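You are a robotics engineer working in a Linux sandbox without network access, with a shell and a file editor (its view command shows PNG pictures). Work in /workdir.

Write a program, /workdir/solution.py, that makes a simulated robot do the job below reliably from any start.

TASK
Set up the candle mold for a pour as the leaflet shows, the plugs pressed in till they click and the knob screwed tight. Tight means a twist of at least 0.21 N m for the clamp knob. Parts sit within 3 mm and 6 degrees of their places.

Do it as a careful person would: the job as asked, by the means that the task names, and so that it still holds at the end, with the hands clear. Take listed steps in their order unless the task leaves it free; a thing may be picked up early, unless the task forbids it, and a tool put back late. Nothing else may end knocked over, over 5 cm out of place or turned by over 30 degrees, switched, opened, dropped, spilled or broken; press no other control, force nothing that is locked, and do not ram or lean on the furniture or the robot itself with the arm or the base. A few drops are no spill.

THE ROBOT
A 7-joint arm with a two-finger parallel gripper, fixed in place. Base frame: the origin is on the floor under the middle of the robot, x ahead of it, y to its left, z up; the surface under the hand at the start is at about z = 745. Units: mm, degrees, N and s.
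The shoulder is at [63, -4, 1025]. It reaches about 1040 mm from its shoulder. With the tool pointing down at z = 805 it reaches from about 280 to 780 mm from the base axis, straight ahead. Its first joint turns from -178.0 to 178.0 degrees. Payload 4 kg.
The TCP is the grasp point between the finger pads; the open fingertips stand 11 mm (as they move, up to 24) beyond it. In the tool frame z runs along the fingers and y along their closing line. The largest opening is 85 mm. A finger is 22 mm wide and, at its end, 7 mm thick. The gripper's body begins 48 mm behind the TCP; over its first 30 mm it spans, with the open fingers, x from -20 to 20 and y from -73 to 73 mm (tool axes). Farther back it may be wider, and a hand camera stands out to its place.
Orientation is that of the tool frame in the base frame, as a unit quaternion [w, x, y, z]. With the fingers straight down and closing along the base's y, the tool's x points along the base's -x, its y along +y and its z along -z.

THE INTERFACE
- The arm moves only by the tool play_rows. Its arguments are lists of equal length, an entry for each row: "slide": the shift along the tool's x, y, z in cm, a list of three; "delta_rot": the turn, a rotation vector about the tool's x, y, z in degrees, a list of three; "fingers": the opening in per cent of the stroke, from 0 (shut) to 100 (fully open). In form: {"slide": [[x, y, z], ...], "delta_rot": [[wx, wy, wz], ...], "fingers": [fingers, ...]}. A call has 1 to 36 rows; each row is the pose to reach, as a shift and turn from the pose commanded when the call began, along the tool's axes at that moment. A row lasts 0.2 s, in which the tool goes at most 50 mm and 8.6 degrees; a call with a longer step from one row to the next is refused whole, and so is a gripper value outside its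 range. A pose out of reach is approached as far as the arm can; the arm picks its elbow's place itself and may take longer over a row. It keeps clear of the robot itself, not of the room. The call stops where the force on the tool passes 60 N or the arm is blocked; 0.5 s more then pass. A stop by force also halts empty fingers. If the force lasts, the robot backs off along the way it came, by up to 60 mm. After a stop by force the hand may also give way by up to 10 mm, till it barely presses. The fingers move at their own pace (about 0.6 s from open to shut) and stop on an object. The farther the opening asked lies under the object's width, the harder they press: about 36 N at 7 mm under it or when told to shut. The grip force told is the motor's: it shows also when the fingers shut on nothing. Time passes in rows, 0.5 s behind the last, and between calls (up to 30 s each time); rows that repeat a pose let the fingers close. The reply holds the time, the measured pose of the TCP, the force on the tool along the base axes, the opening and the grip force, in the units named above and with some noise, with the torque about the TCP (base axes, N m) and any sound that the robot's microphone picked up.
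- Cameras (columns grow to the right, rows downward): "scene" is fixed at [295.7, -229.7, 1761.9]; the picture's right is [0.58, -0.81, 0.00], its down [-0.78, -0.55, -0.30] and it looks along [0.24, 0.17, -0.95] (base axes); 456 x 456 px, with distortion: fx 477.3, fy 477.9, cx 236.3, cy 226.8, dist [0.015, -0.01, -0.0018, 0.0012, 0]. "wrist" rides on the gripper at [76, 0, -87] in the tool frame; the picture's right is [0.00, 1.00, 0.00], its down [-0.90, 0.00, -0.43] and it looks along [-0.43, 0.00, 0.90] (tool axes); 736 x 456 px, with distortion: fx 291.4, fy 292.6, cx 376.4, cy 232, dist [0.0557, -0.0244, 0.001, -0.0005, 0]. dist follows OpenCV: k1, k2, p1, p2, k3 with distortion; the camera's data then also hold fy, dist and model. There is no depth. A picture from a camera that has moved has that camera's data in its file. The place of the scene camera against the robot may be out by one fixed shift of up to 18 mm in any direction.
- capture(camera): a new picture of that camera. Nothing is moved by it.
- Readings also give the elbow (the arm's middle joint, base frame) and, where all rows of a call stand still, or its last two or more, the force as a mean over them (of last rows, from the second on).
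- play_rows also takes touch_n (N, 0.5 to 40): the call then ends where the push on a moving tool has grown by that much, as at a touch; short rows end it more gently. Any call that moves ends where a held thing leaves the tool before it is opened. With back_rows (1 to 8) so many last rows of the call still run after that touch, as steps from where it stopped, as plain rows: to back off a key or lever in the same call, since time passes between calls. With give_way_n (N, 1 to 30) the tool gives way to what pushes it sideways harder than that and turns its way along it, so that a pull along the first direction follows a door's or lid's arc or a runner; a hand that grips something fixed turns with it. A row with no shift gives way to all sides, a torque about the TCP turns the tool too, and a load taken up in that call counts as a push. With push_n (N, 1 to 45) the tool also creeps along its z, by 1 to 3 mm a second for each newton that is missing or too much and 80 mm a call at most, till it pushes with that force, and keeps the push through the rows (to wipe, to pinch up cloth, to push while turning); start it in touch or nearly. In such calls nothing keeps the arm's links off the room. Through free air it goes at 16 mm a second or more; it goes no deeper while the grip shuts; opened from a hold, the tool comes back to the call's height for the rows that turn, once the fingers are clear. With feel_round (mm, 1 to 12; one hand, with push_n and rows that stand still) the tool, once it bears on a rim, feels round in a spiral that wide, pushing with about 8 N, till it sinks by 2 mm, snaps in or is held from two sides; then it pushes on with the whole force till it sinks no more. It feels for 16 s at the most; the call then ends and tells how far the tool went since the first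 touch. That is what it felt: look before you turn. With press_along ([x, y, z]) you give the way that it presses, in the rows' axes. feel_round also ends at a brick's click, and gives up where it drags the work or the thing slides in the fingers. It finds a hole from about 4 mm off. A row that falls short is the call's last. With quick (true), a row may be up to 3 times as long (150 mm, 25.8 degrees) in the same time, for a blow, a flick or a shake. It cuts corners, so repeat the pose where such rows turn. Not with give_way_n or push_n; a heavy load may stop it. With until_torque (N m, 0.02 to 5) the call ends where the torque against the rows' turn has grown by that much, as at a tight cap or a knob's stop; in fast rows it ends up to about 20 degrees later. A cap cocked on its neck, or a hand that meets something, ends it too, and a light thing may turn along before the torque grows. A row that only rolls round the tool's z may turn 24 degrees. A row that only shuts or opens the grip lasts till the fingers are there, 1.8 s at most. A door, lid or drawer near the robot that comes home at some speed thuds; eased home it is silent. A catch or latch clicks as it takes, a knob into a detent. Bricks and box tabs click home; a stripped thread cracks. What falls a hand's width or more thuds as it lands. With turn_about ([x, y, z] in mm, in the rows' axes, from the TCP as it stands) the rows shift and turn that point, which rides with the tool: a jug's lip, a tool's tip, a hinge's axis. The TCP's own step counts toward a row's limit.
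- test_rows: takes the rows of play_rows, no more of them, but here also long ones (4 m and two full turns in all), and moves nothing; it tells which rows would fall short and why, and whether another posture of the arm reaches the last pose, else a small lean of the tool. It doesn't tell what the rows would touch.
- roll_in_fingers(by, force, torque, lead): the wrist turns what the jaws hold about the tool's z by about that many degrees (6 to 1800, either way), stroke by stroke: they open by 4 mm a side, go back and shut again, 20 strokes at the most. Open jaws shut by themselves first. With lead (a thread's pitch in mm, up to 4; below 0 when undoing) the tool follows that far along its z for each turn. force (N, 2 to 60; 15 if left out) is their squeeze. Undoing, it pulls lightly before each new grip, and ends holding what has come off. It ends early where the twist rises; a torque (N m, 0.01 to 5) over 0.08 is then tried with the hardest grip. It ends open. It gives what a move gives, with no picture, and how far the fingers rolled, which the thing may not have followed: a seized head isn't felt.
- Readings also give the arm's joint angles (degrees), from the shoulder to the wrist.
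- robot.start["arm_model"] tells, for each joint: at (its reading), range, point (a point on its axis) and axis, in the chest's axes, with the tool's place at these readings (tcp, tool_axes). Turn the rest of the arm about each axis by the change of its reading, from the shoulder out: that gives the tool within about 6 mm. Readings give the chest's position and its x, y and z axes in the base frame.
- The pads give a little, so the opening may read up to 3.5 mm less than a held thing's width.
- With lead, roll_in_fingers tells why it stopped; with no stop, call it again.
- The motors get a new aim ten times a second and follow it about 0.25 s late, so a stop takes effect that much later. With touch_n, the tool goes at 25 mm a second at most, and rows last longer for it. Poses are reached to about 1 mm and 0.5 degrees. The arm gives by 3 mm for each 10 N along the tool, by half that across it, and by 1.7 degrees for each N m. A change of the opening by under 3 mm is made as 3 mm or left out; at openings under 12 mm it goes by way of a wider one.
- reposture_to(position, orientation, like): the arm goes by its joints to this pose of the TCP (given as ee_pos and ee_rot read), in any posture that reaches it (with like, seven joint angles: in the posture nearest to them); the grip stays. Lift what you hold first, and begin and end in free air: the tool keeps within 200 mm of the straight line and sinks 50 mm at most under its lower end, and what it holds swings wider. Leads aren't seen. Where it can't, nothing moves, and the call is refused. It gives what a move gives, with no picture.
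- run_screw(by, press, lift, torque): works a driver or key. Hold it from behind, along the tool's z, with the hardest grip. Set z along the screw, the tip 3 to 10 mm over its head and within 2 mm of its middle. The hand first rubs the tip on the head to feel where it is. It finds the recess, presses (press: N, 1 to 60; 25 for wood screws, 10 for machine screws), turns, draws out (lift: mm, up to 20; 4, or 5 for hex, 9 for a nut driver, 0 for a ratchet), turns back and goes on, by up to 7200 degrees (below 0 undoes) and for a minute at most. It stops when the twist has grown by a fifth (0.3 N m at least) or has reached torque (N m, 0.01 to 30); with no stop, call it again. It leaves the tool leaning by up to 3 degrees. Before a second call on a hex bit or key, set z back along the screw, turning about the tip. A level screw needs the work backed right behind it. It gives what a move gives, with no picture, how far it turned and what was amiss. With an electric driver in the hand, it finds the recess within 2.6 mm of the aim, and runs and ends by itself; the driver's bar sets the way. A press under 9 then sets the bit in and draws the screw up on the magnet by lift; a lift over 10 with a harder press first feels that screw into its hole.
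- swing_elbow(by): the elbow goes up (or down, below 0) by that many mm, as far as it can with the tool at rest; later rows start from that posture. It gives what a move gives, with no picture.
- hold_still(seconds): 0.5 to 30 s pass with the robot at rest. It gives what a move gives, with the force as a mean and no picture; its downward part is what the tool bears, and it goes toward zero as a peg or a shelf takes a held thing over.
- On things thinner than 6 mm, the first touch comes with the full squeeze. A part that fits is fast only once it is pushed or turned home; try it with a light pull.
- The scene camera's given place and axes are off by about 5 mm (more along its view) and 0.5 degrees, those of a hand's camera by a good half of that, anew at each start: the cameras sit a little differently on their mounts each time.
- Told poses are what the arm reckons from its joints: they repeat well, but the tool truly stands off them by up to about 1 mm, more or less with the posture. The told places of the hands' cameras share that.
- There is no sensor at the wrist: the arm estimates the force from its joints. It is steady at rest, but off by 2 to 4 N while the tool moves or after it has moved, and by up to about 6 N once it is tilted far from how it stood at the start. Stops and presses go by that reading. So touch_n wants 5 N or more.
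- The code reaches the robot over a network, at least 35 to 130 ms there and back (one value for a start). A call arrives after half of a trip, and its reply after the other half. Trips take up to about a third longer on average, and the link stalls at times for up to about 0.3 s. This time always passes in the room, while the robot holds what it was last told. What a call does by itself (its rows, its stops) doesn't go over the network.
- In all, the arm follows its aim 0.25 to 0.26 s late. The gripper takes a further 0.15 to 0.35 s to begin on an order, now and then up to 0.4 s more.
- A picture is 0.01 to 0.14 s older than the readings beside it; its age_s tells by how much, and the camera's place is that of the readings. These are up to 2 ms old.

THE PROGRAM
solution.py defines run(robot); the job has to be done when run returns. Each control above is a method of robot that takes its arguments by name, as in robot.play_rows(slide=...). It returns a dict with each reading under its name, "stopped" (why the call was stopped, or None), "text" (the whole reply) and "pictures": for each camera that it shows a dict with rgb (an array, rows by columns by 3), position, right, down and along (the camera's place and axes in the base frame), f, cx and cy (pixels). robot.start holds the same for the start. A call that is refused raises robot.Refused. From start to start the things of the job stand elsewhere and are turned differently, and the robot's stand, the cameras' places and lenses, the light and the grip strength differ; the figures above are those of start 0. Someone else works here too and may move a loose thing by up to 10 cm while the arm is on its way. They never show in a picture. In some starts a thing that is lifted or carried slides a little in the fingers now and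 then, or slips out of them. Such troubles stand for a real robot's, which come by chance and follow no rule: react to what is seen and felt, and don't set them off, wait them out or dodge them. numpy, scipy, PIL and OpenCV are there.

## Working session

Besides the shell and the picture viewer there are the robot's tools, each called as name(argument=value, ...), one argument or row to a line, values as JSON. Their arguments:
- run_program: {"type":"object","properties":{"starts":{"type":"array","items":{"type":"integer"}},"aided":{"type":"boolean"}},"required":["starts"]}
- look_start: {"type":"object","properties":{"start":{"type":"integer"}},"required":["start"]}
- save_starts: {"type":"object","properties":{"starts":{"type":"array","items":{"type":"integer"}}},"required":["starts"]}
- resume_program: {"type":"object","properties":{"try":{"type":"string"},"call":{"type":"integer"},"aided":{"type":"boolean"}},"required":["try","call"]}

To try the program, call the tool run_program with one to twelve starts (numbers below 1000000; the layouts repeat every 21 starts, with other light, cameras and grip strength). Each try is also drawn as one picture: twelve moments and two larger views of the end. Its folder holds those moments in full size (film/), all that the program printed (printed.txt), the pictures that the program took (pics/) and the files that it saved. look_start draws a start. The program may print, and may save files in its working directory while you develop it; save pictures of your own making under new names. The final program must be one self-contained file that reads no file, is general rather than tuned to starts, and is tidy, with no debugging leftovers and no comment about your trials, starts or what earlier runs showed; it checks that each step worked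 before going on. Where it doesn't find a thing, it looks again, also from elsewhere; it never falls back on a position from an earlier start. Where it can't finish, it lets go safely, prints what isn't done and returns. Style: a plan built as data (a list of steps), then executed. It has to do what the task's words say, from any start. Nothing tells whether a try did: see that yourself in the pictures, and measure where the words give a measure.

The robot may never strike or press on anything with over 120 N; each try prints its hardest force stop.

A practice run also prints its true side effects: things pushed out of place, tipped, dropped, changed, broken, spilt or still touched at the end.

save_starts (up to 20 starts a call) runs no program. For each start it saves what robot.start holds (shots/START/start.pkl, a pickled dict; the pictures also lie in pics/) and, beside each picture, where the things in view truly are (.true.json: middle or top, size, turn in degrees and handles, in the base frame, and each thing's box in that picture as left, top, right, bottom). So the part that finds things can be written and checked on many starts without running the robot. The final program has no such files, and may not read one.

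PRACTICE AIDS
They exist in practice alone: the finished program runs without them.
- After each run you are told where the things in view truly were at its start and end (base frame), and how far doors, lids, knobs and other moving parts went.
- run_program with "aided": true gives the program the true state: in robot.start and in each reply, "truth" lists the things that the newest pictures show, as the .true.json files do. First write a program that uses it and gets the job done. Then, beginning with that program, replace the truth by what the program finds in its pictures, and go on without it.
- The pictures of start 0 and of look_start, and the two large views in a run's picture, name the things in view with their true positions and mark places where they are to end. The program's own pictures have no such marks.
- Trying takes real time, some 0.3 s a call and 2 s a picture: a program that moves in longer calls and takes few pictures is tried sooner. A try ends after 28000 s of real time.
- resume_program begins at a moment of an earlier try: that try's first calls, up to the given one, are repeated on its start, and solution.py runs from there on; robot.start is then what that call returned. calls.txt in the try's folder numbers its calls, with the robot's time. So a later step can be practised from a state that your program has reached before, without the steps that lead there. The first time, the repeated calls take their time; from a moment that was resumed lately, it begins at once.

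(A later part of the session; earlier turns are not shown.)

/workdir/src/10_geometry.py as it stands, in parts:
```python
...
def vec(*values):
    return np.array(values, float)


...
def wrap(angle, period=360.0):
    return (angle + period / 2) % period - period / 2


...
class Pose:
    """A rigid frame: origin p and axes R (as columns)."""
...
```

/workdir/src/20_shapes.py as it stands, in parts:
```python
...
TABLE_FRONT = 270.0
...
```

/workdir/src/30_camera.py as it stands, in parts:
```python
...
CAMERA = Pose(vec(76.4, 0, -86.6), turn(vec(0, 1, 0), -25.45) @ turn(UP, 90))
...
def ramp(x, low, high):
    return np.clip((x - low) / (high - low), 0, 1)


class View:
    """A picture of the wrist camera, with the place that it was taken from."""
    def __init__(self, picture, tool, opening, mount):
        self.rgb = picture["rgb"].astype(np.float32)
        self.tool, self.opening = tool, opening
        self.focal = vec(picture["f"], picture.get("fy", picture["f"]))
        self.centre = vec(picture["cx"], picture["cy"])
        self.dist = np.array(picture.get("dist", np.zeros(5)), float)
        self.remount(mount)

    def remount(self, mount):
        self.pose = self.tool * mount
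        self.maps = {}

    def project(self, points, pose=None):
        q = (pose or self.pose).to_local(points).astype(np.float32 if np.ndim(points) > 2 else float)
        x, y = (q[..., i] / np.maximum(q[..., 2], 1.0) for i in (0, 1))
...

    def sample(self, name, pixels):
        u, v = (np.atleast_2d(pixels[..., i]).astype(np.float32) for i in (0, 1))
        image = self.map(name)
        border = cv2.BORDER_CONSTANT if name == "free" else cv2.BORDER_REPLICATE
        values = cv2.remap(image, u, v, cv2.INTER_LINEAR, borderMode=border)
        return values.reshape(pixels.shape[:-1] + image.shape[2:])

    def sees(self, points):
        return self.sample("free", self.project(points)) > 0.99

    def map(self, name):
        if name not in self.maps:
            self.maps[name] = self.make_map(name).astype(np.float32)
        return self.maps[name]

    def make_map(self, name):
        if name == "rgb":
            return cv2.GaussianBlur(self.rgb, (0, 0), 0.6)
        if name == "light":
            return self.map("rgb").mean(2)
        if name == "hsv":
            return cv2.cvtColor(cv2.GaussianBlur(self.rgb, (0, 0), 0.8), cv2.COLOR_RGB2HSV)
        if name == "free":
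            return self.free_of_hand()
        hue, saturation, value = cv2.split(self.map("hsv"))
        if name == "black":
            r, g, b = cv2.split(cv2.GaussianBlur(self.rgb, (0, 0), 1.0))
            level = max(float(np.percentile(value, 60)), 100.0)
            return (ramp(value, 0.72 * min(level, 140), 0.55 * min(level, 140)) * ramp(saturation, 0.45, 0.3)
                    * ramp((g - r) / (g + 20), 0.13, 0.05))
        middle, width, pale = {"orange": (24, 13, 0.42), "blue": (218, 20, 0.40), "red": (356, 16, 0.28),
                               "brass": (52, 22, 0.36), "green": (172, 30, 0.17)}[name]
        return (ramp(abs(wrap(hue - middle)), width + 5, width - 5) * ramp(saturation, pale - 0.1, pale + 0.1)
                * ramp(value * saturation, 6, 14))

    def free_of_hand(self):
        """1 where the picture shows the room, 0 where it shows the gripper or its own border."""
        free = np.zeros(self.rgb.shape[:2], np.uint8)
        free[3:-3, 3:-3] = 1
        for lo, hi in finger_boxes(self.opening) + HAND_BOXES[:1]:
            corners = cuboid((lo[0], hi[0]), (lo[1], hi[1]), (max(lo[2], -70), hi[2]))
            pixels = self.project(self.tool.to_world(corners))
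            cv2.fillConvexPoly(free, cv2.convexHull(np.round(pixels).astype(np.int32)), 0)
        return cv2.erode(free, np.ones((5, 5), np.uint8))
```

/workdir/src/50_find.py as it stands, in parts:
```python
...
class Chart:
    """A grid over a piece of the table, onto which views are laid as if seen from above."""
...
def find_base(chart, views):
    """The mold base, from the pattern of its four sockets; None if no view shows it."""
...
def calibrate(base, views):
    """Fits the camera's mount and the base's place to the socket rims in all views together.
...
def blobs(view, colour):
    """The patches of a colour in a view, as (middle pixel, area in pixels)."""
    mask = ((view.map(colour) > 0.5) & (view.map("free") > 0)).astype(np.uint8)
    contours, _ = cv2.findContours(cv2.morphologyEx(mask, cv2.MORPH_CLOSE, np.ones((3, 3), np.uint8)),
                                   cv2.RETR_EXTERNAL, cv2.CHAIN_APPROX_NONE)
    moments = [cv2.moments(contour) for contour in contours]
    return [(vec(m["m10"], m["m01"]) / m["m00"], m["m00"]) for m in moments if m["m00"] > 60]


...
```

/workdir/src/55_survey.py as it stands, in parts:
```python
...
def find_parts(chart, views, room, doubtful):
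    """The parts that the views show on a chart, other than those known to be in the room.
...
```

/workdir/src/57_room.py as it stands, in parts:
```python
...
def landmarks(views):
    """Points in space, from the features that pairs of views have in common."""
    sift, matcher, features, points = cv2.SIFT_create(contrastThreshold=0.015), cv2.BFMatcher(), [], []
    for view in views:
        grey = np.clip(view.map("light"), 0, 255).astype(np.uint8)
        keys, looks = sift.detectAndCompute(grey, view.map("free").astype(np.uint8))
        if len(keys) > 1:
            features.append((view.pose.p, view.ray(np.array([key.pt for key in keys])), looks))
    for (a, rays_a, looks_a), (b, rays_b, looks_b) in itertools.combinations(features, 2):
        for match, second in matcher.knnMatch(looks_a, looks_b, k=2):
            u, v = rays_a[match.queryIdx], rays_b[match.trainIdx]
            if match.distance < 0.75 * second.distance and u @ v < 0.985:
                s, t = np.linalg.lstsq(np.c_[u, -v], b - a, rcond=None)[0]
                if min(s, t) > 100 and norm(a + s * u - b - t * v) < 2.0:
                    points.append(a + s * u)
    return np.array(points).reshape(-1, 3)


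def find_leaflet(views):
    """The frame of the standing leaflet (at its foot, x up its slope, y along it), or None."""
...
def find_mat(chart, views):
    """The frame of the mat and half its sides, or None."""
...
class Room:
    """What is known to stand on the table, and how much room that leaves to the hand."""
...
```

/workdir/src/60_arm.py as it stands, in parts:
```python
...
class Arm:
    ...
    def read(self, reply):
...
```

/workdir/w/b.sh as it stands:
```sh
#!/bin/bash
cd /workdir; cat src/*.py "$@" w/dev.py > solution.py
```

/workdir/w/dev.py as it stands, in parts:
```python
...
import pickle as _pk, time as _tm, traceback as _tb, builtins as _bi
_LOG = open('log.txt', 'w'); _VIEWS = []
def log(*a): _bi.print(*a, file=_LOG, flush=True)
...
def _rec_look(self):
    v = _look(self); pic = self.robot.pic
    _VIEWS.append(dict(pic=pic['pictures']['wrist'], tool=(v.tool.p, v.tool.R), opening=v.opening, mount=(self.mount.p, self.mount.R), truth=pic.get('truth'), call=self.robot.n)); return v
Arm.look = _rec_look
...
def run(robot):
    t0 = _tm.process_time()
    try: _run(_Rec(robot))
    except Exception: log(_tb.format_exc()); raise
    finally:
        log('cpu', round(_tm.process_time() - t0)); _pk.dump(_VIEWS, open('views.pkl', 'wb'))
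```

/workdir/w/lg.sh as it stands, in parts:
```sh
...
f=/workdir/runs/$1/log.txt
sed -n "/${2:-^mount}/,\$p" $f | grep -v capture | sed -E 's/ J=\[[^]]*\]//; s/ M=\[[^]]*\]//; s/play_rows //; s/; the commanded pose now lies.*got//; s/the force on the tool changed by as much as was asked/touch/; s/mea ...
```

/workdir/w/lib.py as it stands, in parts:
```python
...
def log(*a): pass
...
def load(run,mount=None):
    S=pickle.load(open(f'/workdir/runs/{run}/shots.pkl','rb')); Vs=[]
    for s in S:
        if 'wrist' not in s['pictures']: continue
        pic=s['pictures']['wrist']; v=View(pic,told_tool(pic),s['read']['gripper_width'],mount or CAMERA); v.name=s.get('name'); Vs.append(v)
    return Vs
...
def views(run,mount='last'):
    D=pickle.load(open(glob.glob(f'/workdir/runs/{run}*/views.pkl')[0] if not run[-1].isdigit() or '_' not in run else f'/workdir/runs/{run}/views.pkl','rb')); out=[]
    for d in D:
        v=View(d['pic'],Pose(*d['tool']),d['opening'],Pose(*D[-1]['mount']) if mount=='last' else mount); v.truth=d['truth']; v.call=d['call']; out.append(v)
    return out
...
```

```bash
cd /workdir && ls runs | grep 011; ls -la runs/011_start23 | head -20; tail -5 runs/011_start23/log.txt | cut -c1-200; cat runs/011_start23/printed.txt | tail -5; free -m; df -h /workdir /tmp | cat; du -sh runs; cat /sys/fs/cgroup/memory.max /sys/fs/cgroup/memory.peak /sys/fs/cgroup/memory.events 2>/dev/null; ps aux --sort=-rss | head -5 | cut -c1-160; dmesg 2>/dev/null | tail -3
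```

```text
011_start23
011_start24
011_start25
011_start26
011_start27
011_start28
011_start31
011_start32
011_start33
011_start35
011_start37
011_start40
total 1144
drwxr-xr-x  4 agent agent    4096 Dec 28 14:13 .
drwxr-xr-x 34 agent agent    4096 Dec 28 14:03 ..
-rw-r--r--  1 agent agent     623 Jan  1  1970 calls.txt
drwxr-xr-x  2 agent agent    4096 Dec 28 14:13 film
-rw-r--r--  1 agent agent 1056695 Jan  1  1970 film.png
-rw-r--r--  1 agent agent    3008 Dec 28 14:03 log.txt
drwxr-xr-x  2 agent agent    4096 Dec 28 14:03 pics
-rw-r--r--  1 agent agent       0 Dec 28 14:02 printed.txt
-rw-r--r--  1 agent agent   87569 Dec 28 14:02 solution.py
  #32 play_rows 7  t=51.9 p=[756.1, -168.0, 1029.7] F=[-0.7, -0.1, -0.7] M=[0.04, -0.27, 0.06] w=85.2 g=0.0 J=[-14, 55, -1, 23, 0, 90, 0] 
  #33 capture view 14
mount [-1.32  0.97 -5.15] [ 0.02  0.11 -0.19] base [629.81 190.1  766.11] 45.050604284509944 0.1849014720761924
 base 288 0.98
 base 288 1.0
               total        used        free      shared  buff/cache   available
Mem:            3984         275        3809          13          46        3708
Swap:              0           0           0
Filesystem      Size  Used Avail Use% Mounted on
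/dev/vda        252G  2.8G   79G   4% /
/dev/vda        252G  2.8G   79G   4% /
1.4G	runs
USER       PID %CPU %MEM    VSZ   RSS TTY      STAT START   TIME COMMAND
root         1  0.5  0.3  65756 13324 ?        S<Ll 11:58   0:42 /process_api --firecracker-init --addr 0.0.0.0:2024 --max-ws-buffer-size 32768 --block-local-co
agent    24159  0.0  0.1   7112  4232 ?        R    14:19   0:00 ps aux --sort=-rss
agent      446  0.0  0.0   6040  3536 ?        Ss   11:58   0:00 bash /dev/fd/3
```

```bash
cd /workdir && rm -rf runs/011_* runs/00[2-6]_* runs/008_* && cat > w/mem.py <<'E'
exec(open('/workdir/w/lib.py').read())
import resource
def rss(t): print(t,resource.getrusage(0).ru_maxrss//1024,'MB',round(time.process_time(),1))
rss('start')
D=pickle.load(open('/workdir/w/survey18.pkl','rb'))
V=[View(d['pic'],Pose(*d['tool']),d['opening'],CAMERA) for d in D]; del D; rss('views')
table=Chart((TABLE_FRONT,-600),(950,800)); base=find_base(table,V[:1]); rss('base')
m,base,e=calibrate(base,V[1:]); rss('cal'); V=V[1:]; print(base.p,base.yaw,e)
mat=find_mat(table,V); rss('mat'); lf=find_leaflet(V); rss('leaf'); room=Room(base,mat,lf); print(lf.p)
f=find_parts(Chart(vec(TABLE_FRONT,base.p[1]-560),vec(base.p[0]+340,base.p[1]+560),room),V,room,[]); rss('parts')
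print(len(f),np.round([p.score for p in f],2))
E
python - <<'E'
import pickle
D=pickle.load(open('/workdir/runs/010_start18/views.pkl','rb'))[:15]; pickle.dump(D,open('/workdir/w/survey18.pkl','wb'))
E
python w/mem.py
python - <<'E'
def sub(path, old, new, count=1):
    s=open(path).read()
    assert old in s, (path, old)
    open(path,'w').write(s.replace(old,new,count))
p='/workdir/src/30_camera.py'
s=open(p).read()
a=s.index("    def sample(self"); b=s.index("    def free_of_hand")
s=s[:a]+'''    def sample(self, name, pixels):
        """The values of one of the picture's maps at the pixels."""
        u, v = (np.atleast_2d(pixels[..., i]).astype(np.float32) for i in (0, 1))
        image = self.map(name)
        border = cv2.BORDER_CONSTANT if name == "free" else cv2.BORDER_REPLICATE
        values = cv2.remap(image, u, v, cv2.INTER_LINEAR, borderMode=border)
        return values.reshape(pixels.shape[:-1] + image.shape[2:]) / np.float32(255)

    def sees(self, points):
        return self.sample("free", self.project(points)) > 0.99

    def map(self, name):
        """The smoothed picture ("rgb"), its brightness ("light"), what the hand leaves "free", or
        the share of a colour; in steps of 1/255."""
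        if name not in self.maps:
            self.maps[name] = np.round(255 * self.make_map(name)).astype(np.uint16 if name in ("rgb", "light") else np.uint8)
        return self.maps[name]

    def make_map(self, name):
        if name == "free":
            return self.free_of_hand()
        rgb = self.rgb.astype(np.float32)
        if name in ("rgb", "light"):
            return cv2.GaussianBlur(rgb if name == "rgb" else rgb.mean(2), (0, 0), 0.6)
        hue, saturation, value = cv2.split(cv2.cvtColor(cv2.GaussianBlur(rgb, (0, 0), 0.8), cv2.COLOR_RGB2HSV))
        if name == "black":
            r, g, _ = cv2.split(cv2.GaussianBlur(rgb, (0, 0), 1.0))
            level = float(np.clip(np.percentile(value, 60), 100, 140))
            return (ramp(value, 0.72 * level, 0.55 * level) * ramp(saturation, 0.45, 0.3)
                    * ramp((g - r) / (g + 20), 0.13, 0.05))
        middle, width, pale = {"orange": (24, 13, 0.42), "blue": (218, 20, 0.40), "red": (356, 16, 0.28),
                               "brass": (52, 22, 0.36), "green": (172, 30, 0.17)}[name]
        return (ramp(abs(wrap(hue - middle)), width + 5, width - 5) * ramp(saturation, pale - 0.1, pale + 0.1)
                * ramp(value * saturation, 6, 14))

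'''+s[b:]
s=s.replace('self.rgb = picture["rgb"].astype(np.float32)','self.rgb = picture["rgb"]')
s=s.replace("        self.pose = self.tool * mount\n        self.maps = {}\n","        self.pose = self.tool * mount\n        self.maps.pop(\"free\", None)\n").replace("        self.remount(mount)\n\n    def remount","        self.maps = {}\n        self.remount(mount)\n\n    def remount")
open(p,'w').write(s)
sub('/workdir/src/50_find.py','(view.map(colour) > 0.5)','(view.map(colour) > 127)')
sub('/workdir/src/57_room.py','''        grey = np.clip(view.map("light"), 0, 255).astype(np.uint8)
        keys, looks = sift.detectAndCompute(grey, view.map("free").astype(np.uint8))''','''        keys, looks = sift.detectAndCompute((view.map("light") // 255).astype(np.uint8), view.map("free"))''')
E
grep -n "\.map(" src/*.py; python w/mem.py
```

```text
start 93 MB 1.0
views 165 MB 1.0
base 189 MB 1.3
cal 252 MB 3.2
[579.53 139.32 766.03] 44.91202039299296 0.17866866493529485
mat 292 MB 4.1
leaf 409 MB 12.4
[779.41 136.92 745.  ]
parts 520 MB 42.1
18 [0.92 0.92 0.9  0.89 0.88 0.87 0.87 0.84 0.84 0.79 0.77 0.76 0.74 0.73 0.72 0.71 0.7  0.69]
src/30_camera.py:77:        image = self.map(name)
src/50_find.py:145:    mask = ((view.map(colour) > 127) & (view.map("free") > 0)).astype(np.uint8)
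src/57_room.py:13:        keys, looks = sift.detectAndCompute((view.map("light") // 255).astype(np.uint8), view.map("free"))
start 93 MB 0.8
views 108 MB 0.8
base 142 MB 1.1
cal 156 MB 3.0
[579.53 139.32 766.03] 44.91202192392963 0.1786031033222635
mat 200 MB 3.8
leaf 251 MB 11.4
[779.35 137.48 745.  ]
parts 295 MB 40.5
18 [0.92 0.91 0.9  0.89 0.88 0.87 0.87 0.84 0.84 0.79 0.77 0.76 0.74 0.73 0.72 0.71 0.7  0.69]
```

```bash
cd /workdir && python - <<'E'
def sub(path, old, new, count=1):
    s=open(path).read()
    assert old in s, (path, old)
    open(path,'w').write(s.replace(old,new,count))
sub('w/dev.py',"_VIEWS = []","_VIEWS = []; _VF = open('views.pkl', 'wb')")
sub('w/dev.py',"_VIEWS.append(dict(","_VIEWS.append(0); _pk.dump(dict(")
sub('w/dev.py',"call=self.robot.n)); return v","call=self.robot.n), _VF); _VF.flush(); return v")
sub('w/dev.py',"log('cpu', round(_tm.process_time() - t0)); _pk.dump(_VIEWS, open('views.pkl', 'wb'))","import resource; log('cpu', round(_tm.process_time() - t0), 'rss', resource.getrusage(0).ru_maxrss // 1024)")
s=open('w/lib.py').read()
a=s.index("    D=pickle.load(open(glob"); b=s.index("    for d in D:")
s=s[:a]+'''    f=open(f'/workdir/runs/{run}/views.pkl','rb'); D=[]; out=[]
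    try:
        while 1:
            d=pickle.load(f); D+=d if isinstance(d,list) else [d]
    except EOFError: pass
'''+s[b:]
open('w/lib.py','w').write(s)
E
w/b.sh && python -c "import solution" && rm -f log.txt views.pkl
```

```text
(no output)
```

run_program(
  starts=[23,24,27,28,31,33,35,37],
)

```text
start 23: the program ran to its end; ended at 1044 s after 476 calls; force stops 0; side effects: none; picture: runs/012_start23/film.png
truly, at the start (base frame, mm): wick pin middle [760.0, 56.0, 797.0], turned -90.0 degrees; wide mold tube middle [739.0, 407.0, 789.0], turned -111.0 degrees; wide centering ring middle [479.0, 129.0, 753.0], turned 113.0 degrees; wick pin middle [760.0, 16.0, 797.0], turned -90.0 degrees; slim mold tube middle [717.0, -6.0, 789.0], turned 126.0 degrees; slim centering ring middle [611.0, 56.0, 762.0], turned 20.0 degrees; wick pin middle [760.0, -24.0, 797.0], turned -90.0 degrees; slim mold tube middle [476.0, 358.0, 763.0], turned -90.0 degrees; slim centering ring middle [430.0, 39.0, 753.0], turned 137.0 degrees; wick pin middle [760.0, -64.0, 797.0], turned -90.0 degrees; wide mold tube middle [717.0, 563.0, 789.0], turned 167.0 degrees; wide centering ring middle [763.0, 112.0, 762.0], turned -111.0 degrees; clamp cross middle [603.0, -144.0, 762.0], turned -1.0 degrees; wide mold plug middle [560.0, 511.0, 764.0], turned -148.0 degrees; slim mold plug middle [594.0, 353.0, 764.0], turned -35.0 degrees; slim mold plug middle [759.0, 226.0, 764.0], turned -138.0 degrees
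truly, at the end (base frame, mm): wick pin middle [669.0, 229.0, 816.0], turned -67.0 degrees; wide mold tube middle [669.0, 229.0, 807.0], turned 132.0 degrees; wide centering ring middle [593.0, 152.0, 844.0], turned 179.0 degrees; wick pin middle [592.0, 152.0, 816.0], turned -78.0 degrees; slim mold tube middle [592.0, 229.0, 807.0], turned 128.0 degrees; slim centering ring middle [670.0, 152.0, 844.0], turned 0.0 degrees; wick pin middle [592.0, 229.0, 816.0], turned -90.0 degrees; slim mold tube middle [670.0, 152.0, 807.0], turned -100.0 degrees; slim centering ring middle [592.0, 229.0, 844.0], turned 91.0 degrees; wick pin middle [670.0, 152.0, 816.0], turned -95.0 degrees; wide mold tube middle [592.0, 152.0, 807.0], turned -130.0 degrees; wide centering ring middle [669.0, 229.0, 844.0], turned -1.0 degrees; clamp cross middle [631.0, 191.0, 860.0], turned 0.0 degrees; wide mold plug middle [592.0, 152.0, 776.0], turned 160.0 degrees; slim mold plug middle [592.0, 229.0, 776.0], turned -61.0 degrees; slim mold plug middle [669.0, 152.0, 776.0], turned -66.0 degrees
done 18

start 24: the program ran to its end; ended at 830 s after 367 calls; force stops 0; side effects: none; picture: runs/012_start24/film.png
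truly, at the start (base frame, mm): wide mold tube middle [622.0, 301.0, 789.0], turned 113.0 degrees; wide centering ring middle [406.0, 49.0, 753.0], turned -123.0 degrees; wick pin middle [710.0, -84.0, 797.0], turned -90.0 degrees; slim mold tube middle [707.0, 315.0, 789.0], turned 124.0 degrees; slim centering ring middle [615.0, -45.0, 762.0], turned -90.0 degrees; wick pin middle [710.0, -124.0, 797.0], turned -90.0 degrees; slim mold tube middle [368.0, 131.0, 780.0], turned 50.0 degrees; slim centering ring middle [630.0, -280.0, 762.0], turned -177.0 degrees; wick pin middle [710.0, -164.0, 797.0], turned -90.0 degrees; wide mold tube middle [676.0, 436.0, 789.0], turned 159.0 degrees; wide centering ring middle [615.0, -115.0, 762.0], turned -90.0 degrees; clamp cross middle [525.0, -262.0, 762.0], turned -17.0 degrees; wide mold plug middle [469.0, 337.0, 760.0], turned -96.0 degrees; slim mold plug middle [605.0, 376.0, 764.0], turned 128.0 degrees; slim mold plug middle [719.0, 73.0, 764.0], turned 15.0 degrees; wide mold plug middle [714.0, 153.0, 764.0], turned -178.0 degrees
truly, at the end (base frame, mm): wick pin middle [619.0, 129.0, 816.0], turned -75.0 degrees; wide mold tube middle [619.0, 129.0, 807.0], turned 151.0 degrees; wide centering ring middle [619.0, 129.0, 844.0], turned -90.0 degrees; wick pin middle [542.0, 52.0, 816.0], turned -74.0 degrees; slim mold tube middle [619.0, 52.0, 807.0], turned 64.0 degrees; slim centering ring middle [619.0, 52.0, 844.0], turned 0.0 degrees; wick pin middle [542.0, 129.0, 816.0], turned -81.0 degrees; slim mold tube middle [542.0, 129.0, 807.0], turned 29.0 degrees; slim centering ring middle [541.0, 129.0, 844.0], turned 179.0 degrees; wick pin middle [619.0, 51.0, 816.0], turned -83.0 degrees;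 wide mold tube middle [542.0, 52.0, 807.0], turned 143.0 degrees; wide centering ring middle [542.0, 52.0, 844.0], turned 3.0 degrees; clamp cross middle [580.0, 90.0, 860.0], turned 0.0 degrees; wide mold plug middle [542.0, 52.0, 776.0], turned 177.0 degrees; slim mold plug middle [619.0, 52.0, 776.0], turned 78.0 degrees; slim mold plug middle [542.0, 129.0, 776.0], turned 6.0 degrees
done 18

start 27: the program ran to its end; ended at 954 s after 428 calls; force stops 0; side effects: none; picture: runs/012_start27/film.png
truly, at the start (base frame, mm): wick pin middle [760.0, 6.0, 797.0], turned -90.0 degrees; wide mold tube middle [750.0, 345.0, 789.0], turned -90.0 degrees; wide centering ring middle [563.0, 15.0, 762.0], turned -141.0 degrees; wick pin middle [760.0, -34.0, 797.0], turned -90.0 degrees; slim mold tube middle [777.0, 72.0, 789.0], turned 126.0 degrees; slim centering ring middle [749.0, 153.0, 762.0], turned 130.0 degrees; wick pin middle [760.0, -74.0, 797.0], turned -90.0 degrees; slim mold tube middle [429.0, 254.0, 780.0], turned 14.0 degrees; slim centering ring middle [528.0, -154.0, 759.0], turned -45.0 degrees; wick pin middle [760.0, -114.0, 797.0], turned -90.0 degrees; wide mold tube middle [784.0, 405.0, 789.0], turned 1.0 degrees; wide centering ring middle [645.0, -59.0, 762.0], turned -131.0 degrees; clamp cross middle [681.0, -255.0, 760.0], turned -144.0 degrees; wide mold plug middle [445.0, 113.0, 755.0], turned 57.0 degrees; slim mold plug middle [649.0, 377.0, 764.0], turned 13.0 degrees; slim mold plug middle [753.0, 285.0, 764.0], turned -167.0 degrees
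truly, at the end (base frame, mm): wick pin middle [669.0, 179.0, 816.0], turned -60.0 degrees; wide mold tube middle [669.0, 179.0, 807.0], turned 129.0 degrees; wide centering ring middle [669.0, 179.0, 844.0], turned -177.0 degrees; wick pin middle [592.0, 102.0, 816.0], turned -83.0 degrees; slim mold tube middle [669.0, 102.0, 807.0], turned 92.0 degrees; slim centering ring middle [592.0, 179.0, 844.0], turned 93.0 degrees; wick pin middle [592.0, 179.0, 816.0], turned -53.0 degrees; slim mold tube middle [592.0, 179.0, 807.0], turned -17.0 degrees; slim centering ring middle [668.0, 102.0, 844.0], turned 90.0 degrees; wick pin middle [669.0, 102.0, 816.0], turned -90.0 degrees; wide mold tube middle [592.0, 102.0, 807.0], turned 38.0 degrees; wide centering ring middle [592.0, 102.0, 844.0], turned -91.0 degrees; clamp cross middle [630.0, 140.0, 860.0], turned -90.0 degrees; wide mold plug middle [669.0, 179.0, 776.0], turned 136.0 degrees; slim mold plug middle [592.0, 179.0, 776.0], turned -18.0 degrees; slim mold plug middle [669.0, 102.0, 776.0], turned -54.0 degrees
wide plug: the wide plug is not in the fingers
slim plug: the slim plug is not in the fingers
done 18

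start 28: the program ran to its end; ended at 905 s after 407 calls; force stops 0; side effects: none; picture: runs/012_start28/film.png
truly, at the start (base frame, mm): wick pin middle [710.0, -44.0, 797.0], turned -90.0 degrees; wide mold tube middle [708.0, 220.0, 789.0], turned 88.0 degrees; wide centering ring middle [400.0, 37.0, 753.0], turned -136.0 degrees; wick pin middle [710.0, -84.0, 797.0], turned -90.0 degrees; slim mold tube middle [643.0, 289.0, 789.0], turned 76.0 degrees; slim centering ring middle [582.0, 244.0, 762.0], turned -77.0 degrees; wick pin middle [710.0, -124.0, 797.0], turned -90.0 degrees; slim mold tube middle [448.0, 270.0, 763.0], turned -94.0 degrees; slim centering ring middle [459.0, -102.0, 753.0], turned 152.0 degrees; wick pin middle [710.0, -164.0, 797.0], turned -90.0 degrees; wide mold tube middle [668.0, 383.0, 789.0], turned -103.0 degrees; wide centering ring middle [591.0, -114.0, 762.0], turned -154.0 degrees; clamp cross middle [586.0, -296.0, 761.0], turned -132.0 degrees; wide mold plug middle [439.0, 169.0, 755.0], turned 123.0 degrees; slim mold plug middle [538.0, 409.0, 764.0], turned -157.0 degrees; slim mold plug middle [644.0, 220.0, 764.0], turned 114.0 degrees
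truly, at the end (base frame, mm): wick pin middle [619.0, 129.0, 816.0], turned -76.0 degrees; wide mold tube middle [619.0, 129.0, 807.0], turned 133.0 degrees; wide centering ring middle [542.0, 52.0, 844.0], turned -180.0 degrees; wick pin middle [542.0, 52.0, 816.0], turned -83.0 degrees; slim mold tube middle [542.0, 129.0, 807.0], turned 46.0 degrees; slim centering ring middle [619.0, 52.0, 844.0], turned -90.0 degrees; wick pin middle [542.0, 129.0, 816.0], turned -52.0 degrees; slim mold tube middle [619.0, 52.0, 807.0], turned -117.0 degrees; slim centering ring middle [541.0, 129.0, 844.0], turned 180.0 degrees; wick pin middle [619.0, 52.0, 816.0], turned -83.0 degrees; wide mold tube middle [542.0, 52.0, 807.0], turned -113.0 degrees; wide centering ring middle [618.0, 129.0, 844.0], turned -179.0 degrees; clamp cross middle [581.0, 90.0, 860.0], turned 0.0 degrees; wide mold plug middle [619.0, 129.0, 776.0], turned 94.0 degrees; slim mold plug middle [542.0, 129.0, 776.0], turned -168.0 degrees; slim mold plug middle [619.0, 52.0, 776.0], turned 159.0 degrees
done 18

start 31: the program crashed; ended at 421 s after 234 calls; force stops 0; side effects: none; picture: runs/012_start31/film.png
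truly, at the start (base frame, mm): wick pin middle [710.0, 6.0, 797.0], turned -90.0 degrees; wide mold tube middle [700.0, 345.0, 789.0], turned -90.0 degrees; wide centering ring middle [411.0, 81.0, 753.0], turned 95.0 degrees; wick pin middle [710.0, -34.0, 797.0], turned -90.0 degrees; slim mold tube middle [663.0, 265.0, 789.0], turned 12.0 degrees; slim centering ring middle [726.0, 194.0, 762.0], turned 91.0 degrees; wick pin middle [710.0, -74.0, 797.0], turned -90.0 degrees; slim mold tube middle [396.0, 365.0, 780.0], turned 177.0 degrees; slim centering ring middle [486.0, -104.0, 762.0], turned -54.0 degrees; wick pin middle [710.0, -114.0, 797.0], turned -90.0 degrees; wide mold tube middle [811.0, 411.0, 768.0], turned 90.0 degrees; wide centering ring middle [654.0, -30.0, 762.0], turned -57.0 degrees; clamp cross middle [561.0, -202.0, 762.0], turned -17.0 degrees; wide mold plug middle [649.0, 457.0, 764.0], turned -68.0 degrees; slim mold plug middle [542.0, 441.0, 764.0], turned 153.0 degrees; slim mold plug middle [705.0, 97.0, 764.0], turned -26.0 degrees
truly, at the end (base frame, mm): wick pin middle [621.0, 178.0, 816.0], turned -75.0 degrees; wide mold tube middle [619.0, 179.0, 807.0], turned 124.0 degrees; wide centering ring middle [411.0, 81.0, 753.0], turned 95.0 degrees; slim mold tube middle [663.0, 265.0, 789.0], turned 12.0 degrees; slim centering ring middle [726.0, 194.0, 762.0], turned 91.0 degrees; wick pin middle [544.0, 179.0, 816.0], turned -89.0 degrees; slim mold tube middle [396.0, 365.0, 780.0], turned 177.0 degrees; slim centering ring middle [486.0, -104.0, 762.0], turned -54.0 degrees; wick pin middle [618.0, 102.0, 816.0], turned -90.0 degrees; wide mold tube middle [542.0, 102.0, 807.0], turned -135.0 degrees; wide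 centering ring middle [654.0, -30.0, 762.0], turned -57.0 degrees; clamp cross middle [561.0, -202.0, 762.0], turned -17.0 degrees; wide mold plug middle [542.0, 102.0, 776.0], turned -111.0 degrees; slim mold plug middle [619.0, 102.0, 776.0], turned 140.0 degrees; slim mold plug middle [542.0, 179.0, 776.0], turned -25.0 degrees; wide mold plug middle [619.0, 179.0, 776.0], turned -38.0 degrees
slim tube: the arm fell short of its goal
slim tube: the arm fell short of its goal
slim tube: the arm fell short of its goal
slim tube: the arm fell short of its goal
slim tube: the arm fell short of its goal
slim tube: the arm fell short of its goal
slim tube: the arm fell short of its goal
slim tube: the arm fell short of its goal
slim tube: the arm fell short of its goal
slim tube: the arm fell short of its goal
slim tube: the arm fell short of its goal
slim tube: the arm fell short of its goal
Traceback (most recent call last):
  File "solution.py", line 1880, in run
    try: _run(_Rec(robot))
         ~~~~^^^^^^^^^^^^^
  File "solution.py", line 1848, in run
    job.views_of([job.room.base.p], 300)
    ~~~~~~~~~~~~^^^^^^^^^^^^^^^^^^^^^^^^
  File "solution.py", line 1489, in views_of
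    return self.views_from(self.planner.viewpoint(np.r_[spot[:2], MAT_Z], distance) for spot in spots)
           ~~~~~~~~~~~~~~~^^^^^^^^^^^^^^^^^^^^^^^^^^^^^^^^^^^^^^^^^^^^^^^^^^^^^^^^^^^^^^^^^^^^^^^^^^^^
  File "solution.py", line 1483, in views_from
    self.travel(pose)
    ~~~~~~~~~~~^^^^^^
  File "solution.py", line 1471, in travel
    raise Trouble("the arm fell short of its goal")
<run_path>.Trouble: the arm fell short of its goal

start 33: the program ran to its end; ended at 590 s after 335 calls; force stops 0; side effects: none; picture: runs/012_start33/film.png
truly, at the start (base frame, mm): wick pin middle [710.0, -44.0, 797.0], turned -90.0 degrees; wide mold tube middle [620.0, 292.0, 789.0], turned -149.0 degrees; wide centering ring middle [459.0, 68.0, 753.0], turned 1.0 degrees; wick pin middle [710.0, -84.0, 797.0], turned -90.0 degrees; slim mold tube middle [745.0, 137.0, 789.0], turned -84.0 degrees; slim centering ring middle [615.0, -45.0, 762.0], turned -90.0 degrees; wick pin middle [710.0, -124.0, 797.0], turned -90.0 degrees; slim mold tube middle [574.0, 437.0, 789.0], turned 142.0 degrees; slim centering ring middle [437.0, -67.0, 753.0], turned -169.0 degrees; wick pin middle [710.0, -164.0, 797.0], turned -90.0 degrees; wide mold tube middle [776.0, 504.0, 768.0], turned 148.0 degrees; wide centering ring middle [615.0, -115.0, 762.0], turned -90.0 degrees; clamp cross middle [624.0, -324.0, 758.0], turned 92.0 degrees; wide mold plug middle [511.0, 214.0, 764.0], turned -170.0 degrees; slim mold plug middle [499.0, 293.0, 764.0], turned 133.0 degrees; slim mold plug middle [716.0, 49.0, 764.0], turned -160.0 degrees
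truly, at the end (base frame, mm): wick pin middle [621.0, 129.0, 816.0], turned -75.0 degrees; wide mold tube middle [619.0, 129.0, 807.0], turned -108.0 degrees; wide centering ring middle [459.0, 68.0, 753.0], turned 1.0 degrees; wick pin middle [542.0, 52.0, 816.0], turned -82.0 degrees; slim mold tube middle [745.0, 137.0, 789.0], turned -84.0 degrees; slim centering ring middle [615.0, -45.0, 762.0], turned -90.0 degrees; wick pin middle [542.0, 128.0, 816.0], turned -82.0 degrees; slim mold tube middle [574.0, 437.0, 789.0], turned 142.0 degrees; slim centering ring middle [437.0, -67.0, 753.0], turned -169.0 degrees; wick pin middle [619.0, 52.0, 816.0], turned -82.0 degrees; wide mold tube middle [542.0, 52.0, 807.0], turned -122.0 degrees; wide centering ring middle [615.0, -115.0, 762.0], turned -90.0 degrees; clamp cross middle [624.0, -324.0, 758.0], turned 92.0 degrees; wide mold plug middle [619.0, 129.0, 776.0], turned 156.0 degrees; slim mold plug middle [542.0, 129.0, 776.0], turned 110.0 degrees; slim mold plug middle [619.0, 52.0, 776.0], turned -176.0 degrees
wide tube: the arm fell short of its goal
slim tube: the arm fell short of its goal
slim tube: the arm fell short of its goal
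slim tube: the arm fell short of its goal
slim tube: the arm fell short of its goal
slim tube: the arm fell short of its goal
slim tube: the arm fell short of its goal
done 10

start 35: the program ran to its end; ended at 741 s after 447 calls; force stops 0; side effects: none; picture: runs/012_start35/film.png
truly, at the start (base frame, mm): wick pin middle [710.0, 106.0, 797.0], turned -90.0 degrees; wide mold tube middle [619.0, 448.0, 789.0], turned 116.0 degrees; wide centering ring middle [427.0, 253.0, 753.0], turned 111.0 degrees; wick pin middle [710.0, 66.0, 797.0], turned -90.0 degrees; slim mold tube middle [693.0, 145.0, 789.0], turned -97.0 degrees; slim centering ring middle [615.0, 105.0, 762.0], turned -90.0 degrees; wick pin middle [710.0, 26.0, 797.0], turned -90.0 degrees; slim mold tube middle [426.0, 458.0, 762.0], turned -93.0 degrees; slim centering ring middle [477.0, 28.0, 758.0], turned 107.0 degrees; wick pin middle [710.0, -14.0, 797.0], turned -90.0 degrees; wide mold tube middle [730.0, 535.0, 789.0], turned -34.0 degrees; wide centering ring middle [615.0, 35.0, 762.0], turned -90.0 degrees; clamp cross middle [592.0, -116.0, 762.0], turned 71.0 degrees; wide mold plug middle [610.0, 562.0, 764.0], turned 166.0 degrees; slim mold plug middle [511.0, 539.0, 764.0], turned -70.0 degrees; slim mold plug middle [739.0, 248.0, 764.0], turned -154.0 degrees
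truly, at the end (base frame, mm): wick pin middle [622.0, 202.0, 816.0], turned -25.0 degrees; wide mold tube middle [619.0, 279.0, 807.0], turned -33.0 degrees; wide centering ring middle [427.0, 253.0, 753.0], turned 111.0 degrees; wick pin middle [622.0, 279.0, 816.0], turned -112.0 degrees; slim mold tube middle [542.0, 278.0, 807.0], turned -104.0 degrees; slim centering ring middle [615.0, 105.0, 762.0], turned -90.0 degrees; wick pin middle [542.0, 202.0, 816.0], turned -60.0 degrees; slim mold tube middle [426.0, 458.0, 762.0], turned -93.0 degrees; slim centering ring middle [477.0, 28.0, 758.0], turned 107.0 degrees; wick pin middle [542.0, 279.0, 816.0], turned -91.0 degrees; wide mold tube middle [542.0, 202.0, 807.0], turned 74.0 degrees; wide centering ring middle [615.0, 35.0, 762.0], turned -90.0 degrees; clamp cross middle [592.0, -116.0, 762.0], turned 71.0 degrees; wide mold plug middle [542.0, 202.0, 776.0], turned 122.0 degrees; slim mold plug middle [542.0, 279.0, 776.0], turned -113.0 degrees; slim mold plug middle [619.0, 202.0, 776.0], turned 90.0 degrees
slim tube: no slim tube was found that the hand can take
slim tube: no slim tube was found that the hand can take
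slim tube: no slim tube was found that the hand can take
slim tube: no slim tube was found that the hand can take
slim tube: no slim tube was found that the hand can take
slim tube: no slim tube was found that the hand can take
done 11

start 37: the program ran to its end; ended at 842 s after 364 calls; force stops 0; side effects: none; picture: runs/012_start37/film.png
truly, at the start (base frame, mm): wick pin middle [710.0, 56.0, 797.0], turned -90.0 degrees; wide mold tube middle [720.0, 384.0, 789.0], turned -103.0 degrees; wide centering ring middle [540.0, 55.0, 762.0], turned -90.0 degrees; wick pin middle [710.0, 16.0, 797.0], turned -90.0 degrees; slim mold tube middle [714.0, 321.0, 789.0], turned -170.0 degrees; slim centering ring middle [663.0, 54.0, 762.0], turned -89.0 degrees; wick pin middle [710.0, -24.0, 797.0], turned -90.0 degrees; slim mold tube middle [549.0, 460.0, 789.0], turned 76.0 degrees; slim centering ring middle [450.0, 28.0, 753.0], turned -93.0 degrees; wick pin middle [710.0, -64.0, 797.0], turned -90.0 degrees; wide mold tube middle [660.0, 495.0, 789.0], turned 62.0 degrees; wide centering ring middle [574.0, -18.0, 762.0], turned -7.0 degrees; clamp cross middle [559.0, -201.0, 761.0], turned 76.0 degrees; wide mold plug middle [428.0, 195.0, 755.0], turned 55.0 degrees; slim mold plug middle [479.0, 425.0, 762.0], turned -58.0 degrees; slim mold plug middle [630.0, 318.0, 764.0], turned 29.0 degrees
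truly, at the end (base frame, mm): wick pin middle [619.0, 229.0, 816.0], turned -75.0 degrees; wide mold tube middle [619.0, 229.0, 807.0], turned 97.0 degrees; wide centering ring middle [541.0, 151.0, 844.0], turned 0.0 degrees; wick pin middle [542.0, 152.0, 816.0], turned -74.0 degrees; slim mold tube middle [618.0, 151.0, 807.0], turned 132.0 degrees; slim centering ring middle [618.0, 151.0, 844.0], turned -90.0 degrees; wick pin middle [542.0, 229.0, 816.0], turned -97.0 degrees; slim mold tube middle [542.0, 228.0, 807.0], turned 36.0 degrees; slim centering ring middle [542.0, 228.0, 844.0], turned -93.0 degrees; wick pin middle [619.0, 152.0, 816.0], turned -97.0 degrees; wide mold tube middle [542.0, 151.0, 807.0], turned 38.0 degrees; wide centering ring middle [619.0, 228.0, 844.0], turned 0.0 degrees; clamp cross middle [580.0, 190.0, 860.0], turned 180.0 degrees; wide mold plug middle [619.0, 229.0, 776.0], turned 19.0 degrees; slim mold plug middle [619.0, 152.0, 776.0], turned -53.0 degrees; slim mold plug middle [542.0, 229.0, 776.0], turned 5.0 degrees
done 18
```

```bash
cd /workdir; tail -qn1 runs/012*/log.txt
```

```text
cpu 207 rss 371
cpu 87 rss 255
cpu 93 rss 251
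cpu 124 rss 362
cpu 68 rss 301
cpu 81 rss 302
cpu 114 rss 361
cpu 86 rss 256
```

```bash
cd /workdir && f() { sed -E 's/ M=\[[^]]*\]//; s/play_rows //; s/; the commanded pose now lies.*got//; s/the force on the tool changed by as much as was asked/touch/; s/ mean force: \[[^]]*\]//; s/ g=[0-9.]+//' | grep -v -E "capture|^ base|slid\?" | sed -E 's/^(rescan [0-9]+ [0-9]+).*/\1/' | cut -c1-200; }; n=$(grep -n "fell short" runs/012_start31/log.txt | head -1 | cut -d: -f1); sed -n "$((n-42)),$((n+6))p" runs/012_start31/log.txt | f; echo ======; n=$(grep -n "fell short" runs/012_start33/log.txt | head -1 | cut -d: -f1); sed -n "$((n-22)),$((n+3))p" runs/012_start33/log.txt | f; echo; grep -B2 "fell short" runs/012_start33/log.txt | f | sed -n 5,12p
```

```text
  #179 20 {'touch_n': 12} t=332.7 p=[618.6, 178.0, 852.9] F=[-0.9, 2.1, 1.8] w=46.6 J=[30, 51, 23, 67, -15, 69, -122] 
  #180 11 {'touch_n': 8} t=335.5 p=[619.5, 178.1, 835.2] F=[-0.6, 1.8, 3.5] w=46.6 J=[30, 52, 23, 67, -16, 67, -122] stopped in row 11: touch
 touched at [0.69 0.22 0.05]
  #181 2  t=336.9 p=[619.5, 178.0, 835.2] F=[-0.6, 1.9, 2.7] w=59.9 J=[30, 52, 23, 67, -16, 67, -122]
  #182 4  t=338.3 p=[621.4, 182.8, 895.3] F=[-1.3, 0.7, 0.1] w=59.9 J=[30, 49, 24, 62, -15, 75, -123] 
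 sits wide tube 1 [0.57 0.01 0.  ] 0.0 0.77
STEP wide tube [-54.45   0.     0.  ] calls 183 time 338.3
take wide tube [811.79 410.01 767.46] pitch 30 cost 26.3
  #184 25  t=344.3 p=[716.6, 409.3, 817.4] F=[-1.3, 0.4, 0.5] w=59.9 J=[72, 72, 51, 81, 48, 6, -63] 
  #186 swing_elbow 0 {'by': 150} t=347.1 p=[716.8, 409.3, 817.8] F=[-0.3, 1.1, -1.7] w=59.9 J=[54, 62, 15, 80, 96, 30, -87] out of reach, approached as far as the arm can: row 1
  #187 10  t=349.8 p=[738.5, 409.0, 804.2] F=[-1.7, 1.5, 0.0] w=59.9 J=[50, 65, 11, 76, 98, 32, -136] 
 seen [811.73 410.34 767.54] moved [-0.06  0.33  0.08] tilt 88.9 [0.62, 0.54]
  #189 2  t=351.3 p=[751.5, 409.2, 796.3] F=[-2.8, 1.2, 0.6] w=59.9 J=[49, 66, 11, 73, 97, 31, -135] 
  #190 9 {'touch_n': 10} t=353.8 p=[790.1, 409.0, 774.0] F=[-1.5, 1.1, 0.2] w=59.9 J=[46, 72, 10, 64, 94, 29, -129] 
  #191 2  t=355.2 p=[790.2, 408.8, 774.3] F=[-2.2, 1.2, -0.2] w=45.1 J=[46, 72, 10, 64, 94, 29, -129]
 hold off [-1.6  -0.   -0.37] width 45.1
  #192 3  t=356.4 p=[789.7, 408.7, 798.9] F=[-0.5, 0.8, -1.5] w=45.1 J=[46, 69, 9, 65, 92, 30, -126] 
  #193 36  t=364.9 p=[582.5, 150.1, 969.4] F=[-0.1, 3.1, 0.2] w=45.1 J=[-6, 25, -13, 99, 151, -40, 81] 
  #194 6  t=366.7 p=[538.8, 94.3, 943.8] F=[-0.7, 3.5, 1.6] w=45.1 J=[-18, 28, -15, 100, 150, -52, 98] 
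 in hand [2.42 0.   2.59] 3.9 0.18 0.69
  #196 9  t=370.1 p=[534.0, 97.6, 946.7] F=[-1.4, 2.6, -0.4] w=45.1 J=[-5, 15, -9, 121, 136, -18, 66] 
 in hand [-0.03 -0.    0.  ] 0.0 0.74 0.74
  #198 20 {'touch_n': 12} t=374.9 p=[534.3, 97.8, 850.0] F=[-0.7, 3.3, 2.4] w=45.1 J=[-29, 36, -43, 127, 128, 11, 83] 
  #199 1  t=375.6 p=[535.9, 96.7, 849.5] F=[-1.4, 2.0, 0.2] w=45.1 J=[-29, 37, -43, 127, 128, 10, 83] 
  #200 1  t=376.4 p=[535.4, 97.8, 849.3] F=[0.4, 1.6, -0.6] w=45.1 J=[-29, 37, -43, 127, 128, 10, 83] 
  #201 11 {'touch_n': 8} t=378.9 p=[535.6, 97.9, 832.1] F=[0.3, 2.7, 2.6] w=45.1 J=[-29, 40, -44, 127, 134, 14, 78] stopped in row 9: touch
 touched at [0.1  0.58 0.37]
  #202 2  t=380.2 p=[535.6, 98.0, 832.0] F=[0.4, 2.9, 2.1] w=59.6 J=[-29, 40, -44, 127, 134, 14, 78]
  #203 4  t=381.8 p=[506.1, 81.4, 882.2] F=[0.2, 2.4, -0.6] w=59.6 J=[-33, 27, -41, 130, 130, 2, 79] 
 sits wide tube 1 [-0.18  0.67  0.  ] 0.0 0.64
STEP slim tube [ 0.   54.45  0.  ] calls 204 time 381.8
take slim tube [663.43 264.43 788.42] pitch 0 cost 5.3
  #205 swing_elbow 0 {'by': 150} t=384.0 p=[506.2, 81.6, 882.0] F=[0.3, 2.4, -0.6] w=59.6 J=[-33, 27, -41, 130, 130, 2, 79] out of reach, approached as far as the arm can: row 1
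  #206 33  t=389.1 p=[578.5, 165.9, 930.6] F=[-0.5, 2.9, 1.1] w=47.7 J=[12, 27, -4, 97, 176, -39, 174] out of reach, approached as far as the arm can: row 22 (row 22: joint 5, 7 at its end (1 is at th
TROUBLE the arm fell short of its goal
STEP slim tube [ 0.   54.45  0.  ] calls 206 time 389.1
  #207 3  t=390.3 p=[572.3, 161.3, 954.7] F=[-0.4, 2.3, -0.7] w=47.7 J=[12, 24, -4, 96, 176, -42, 174] 
  #208 7  t=391.5 p=[563.4, 154.4, 957.8] F=[-0.6, 2.9, 1.4] w=85.1 J=[12, 23, -3, 97, 176, -43, 174] out of reach, approached as far as the arm can: row 3 (row 3: joint 5, 7 at its end (1 is at the s
TROUBLE the arm fell short of its goal
STEP slim tube [ 0.   54.45  0.  ] calls 208 time 391.5
  #209 3  t=392.7 p=[556.2, 150.3, 981.7] F=[-0.9, 2.1, -0.2] w=85.1 J=[14, 21, 0, 96, 175, -46, 176] 
======
  #185 20 {'touch_n': 12} t=338.9 p=[617.7, 128.9, 853.3] F=[-0.1, -1.0, 1.8] w=46.8 J=[6, 46, -12, 75, 10, 60, 47] 
  #186 1  t=339.7 p=[618.1, 128.6, 853.5] F=[-0.5, -0.3, 1.4] w=46.8 J=[6, 46, -12, 75, 10, 60, 48] 
  #187 11 {'touch_n': 8} t=342.6 p=[618.9, 129.2, 835.9] F=[0.0, 0.5, 2.2] w=46.8 J=[6, 47, -12, 76, 10, 58, 47] stopped in row 11: touch
 touched at [0.53 0.22 0.47]
  #188 2  t=344.1 p=[618.9, 129.2, 835.9] F=[0.6, 0.5, 2.0] w=60.0 J=[6, 47, -12, 76, 10, 58, 47]
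  #189 4  t=345.5 p=[618.1, 128.6, 895.8] F=[-0.9, 0.1, -0.5] w=60.0 J=[6, 43, -13, 72, 9, 66, 48] 
 sits wide tube 1 [0.55 0.35 0.  ] 0.0 0.83
STEP wide tube [-54.45   0.     0.  ] calls 190 time 345.5
take wide tube [775.85 505.32 767.36] pitch 30 cost 26.9
  #191 19  t=350.4 p=[725.8, 423.5, 816.8] F=[1.9, 2.2, -0.9] w=60.0 J=[-5, 76, -54, 80, -20, -6, 36] 
  #193 swing_elbow 0 {'by': 150} t=355.6 p=[725.4, 423.9, 816.8] F=[1.9, 2.2, 1.1] w=60.0 J=[11, 63, -17, 81, 66, -24, -76] out of reach, approached as far as the arm can: row 1
  #194 10  t=358.2 p=[737.2, 442.1, 804.0] F=[1.4, 0.7, -1.0] w=60.0 J=[20, 64, -3, 77, 65, -31, -37] 
 seen [775.87 504.42 768.15] moved [ 0.02 -0.9   0.79] tilt 88.7 [0.62, 0.47]
  #196 2  t=359.7 p=[745.4, 452.3, 797.1] F=[1.5, 0.8, 0.3] w=60.0 J=[21, 66, -4, 73, 70, -29, -43] 
  #197 9 {'touch_n': 10} t=362.1 p=[765.6, 485.1, 775.0] F=[1.4, 0.6, 0.7] w=60.0 J=[23, 72, -4, 63, 75, -27, -50] 
  #198 2  t=364.1 p=[765.5, 485.0, 774.8] F=[1.7, 0.2, 0.6] w=45.6 J=[23, 72, -4, 63, 75, -27, -50]
 hold off [-1.12  0.   -0.1 ] width 45.6
  #199 3  t=365.4 p=[764.9, 484.2, 799.4] F=[1.2, 1.7, -0.5] w=45.6 J=[23, 69, -4, 64, 78, -26, -53] 
  #200 27  t=370.1 p=[614.4, 192.9, 909.9] F=[1.0, 0.6, -0.8] w=45.6 J=[33, 45, 52, 98, 98, -72, -175] out of reach, approached as far as the arm can: row 16 (row 16: joint 7 at its end (1 is at the s
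TROUBLE the arm fell short of its goal
STEP wide tube [-54.45   0.     0.  ] calls 200 time 370.1
  #201 3  t=371.2 p=[614.3, 192.8, 920.6] F=[0.6, 0.6, -0.7] w=45.6 J=[40, 52, 70, 98, 90, -86, -175] out of reach, approached as far as the arm can: row 2 (row 2: joint 7 at its end (1 is at the shou
park wide tube [581.31 236.15 811.12]

  #242 swing_elbow 0 {'by': 150} t=444.8 p=[541.6, 51.0, 895.9] F=[-0.1, -0.8, 1.0] w=60.9 J=[12, 32, 9, 92, 173, -56, -115] out of reach, approached as far as the arm can: row 1
  #243 18  t=449.2 p=[563.8, 333.0, 883.8] F=[0.4, 0.5, 1.3] w=48.8 J=[62, 81, 110, 66, 90, -111, -176] out of reach, approached as far as the arm can: row 13 (row 13: joint 7 at its end (1 is at the 
TROUBLE the arm fell short of its goal
--
  #257 swing_elbow 0 {'by': 150} t=469.9 p=[613.0, 249.0, 960.9] F=[0.5, -0.5, 0.3] w=85.2 J=[36, 36, 21, 74, 165, -60, -168] out of reach, approached as far as the arm can: row 1
  #258 11  t=472.8 p=[592.7, 340.8, 920.7] F=[0.0, -0.6, 1.1] w=48.5 J=[62, 74, 103, 64, 96, -103, -175] out of reach, approached as far as the arm can: row 5 (row 5: joint 7 at its end (1 is at the s
TROUBLE the arm fell short of its goal
--
```

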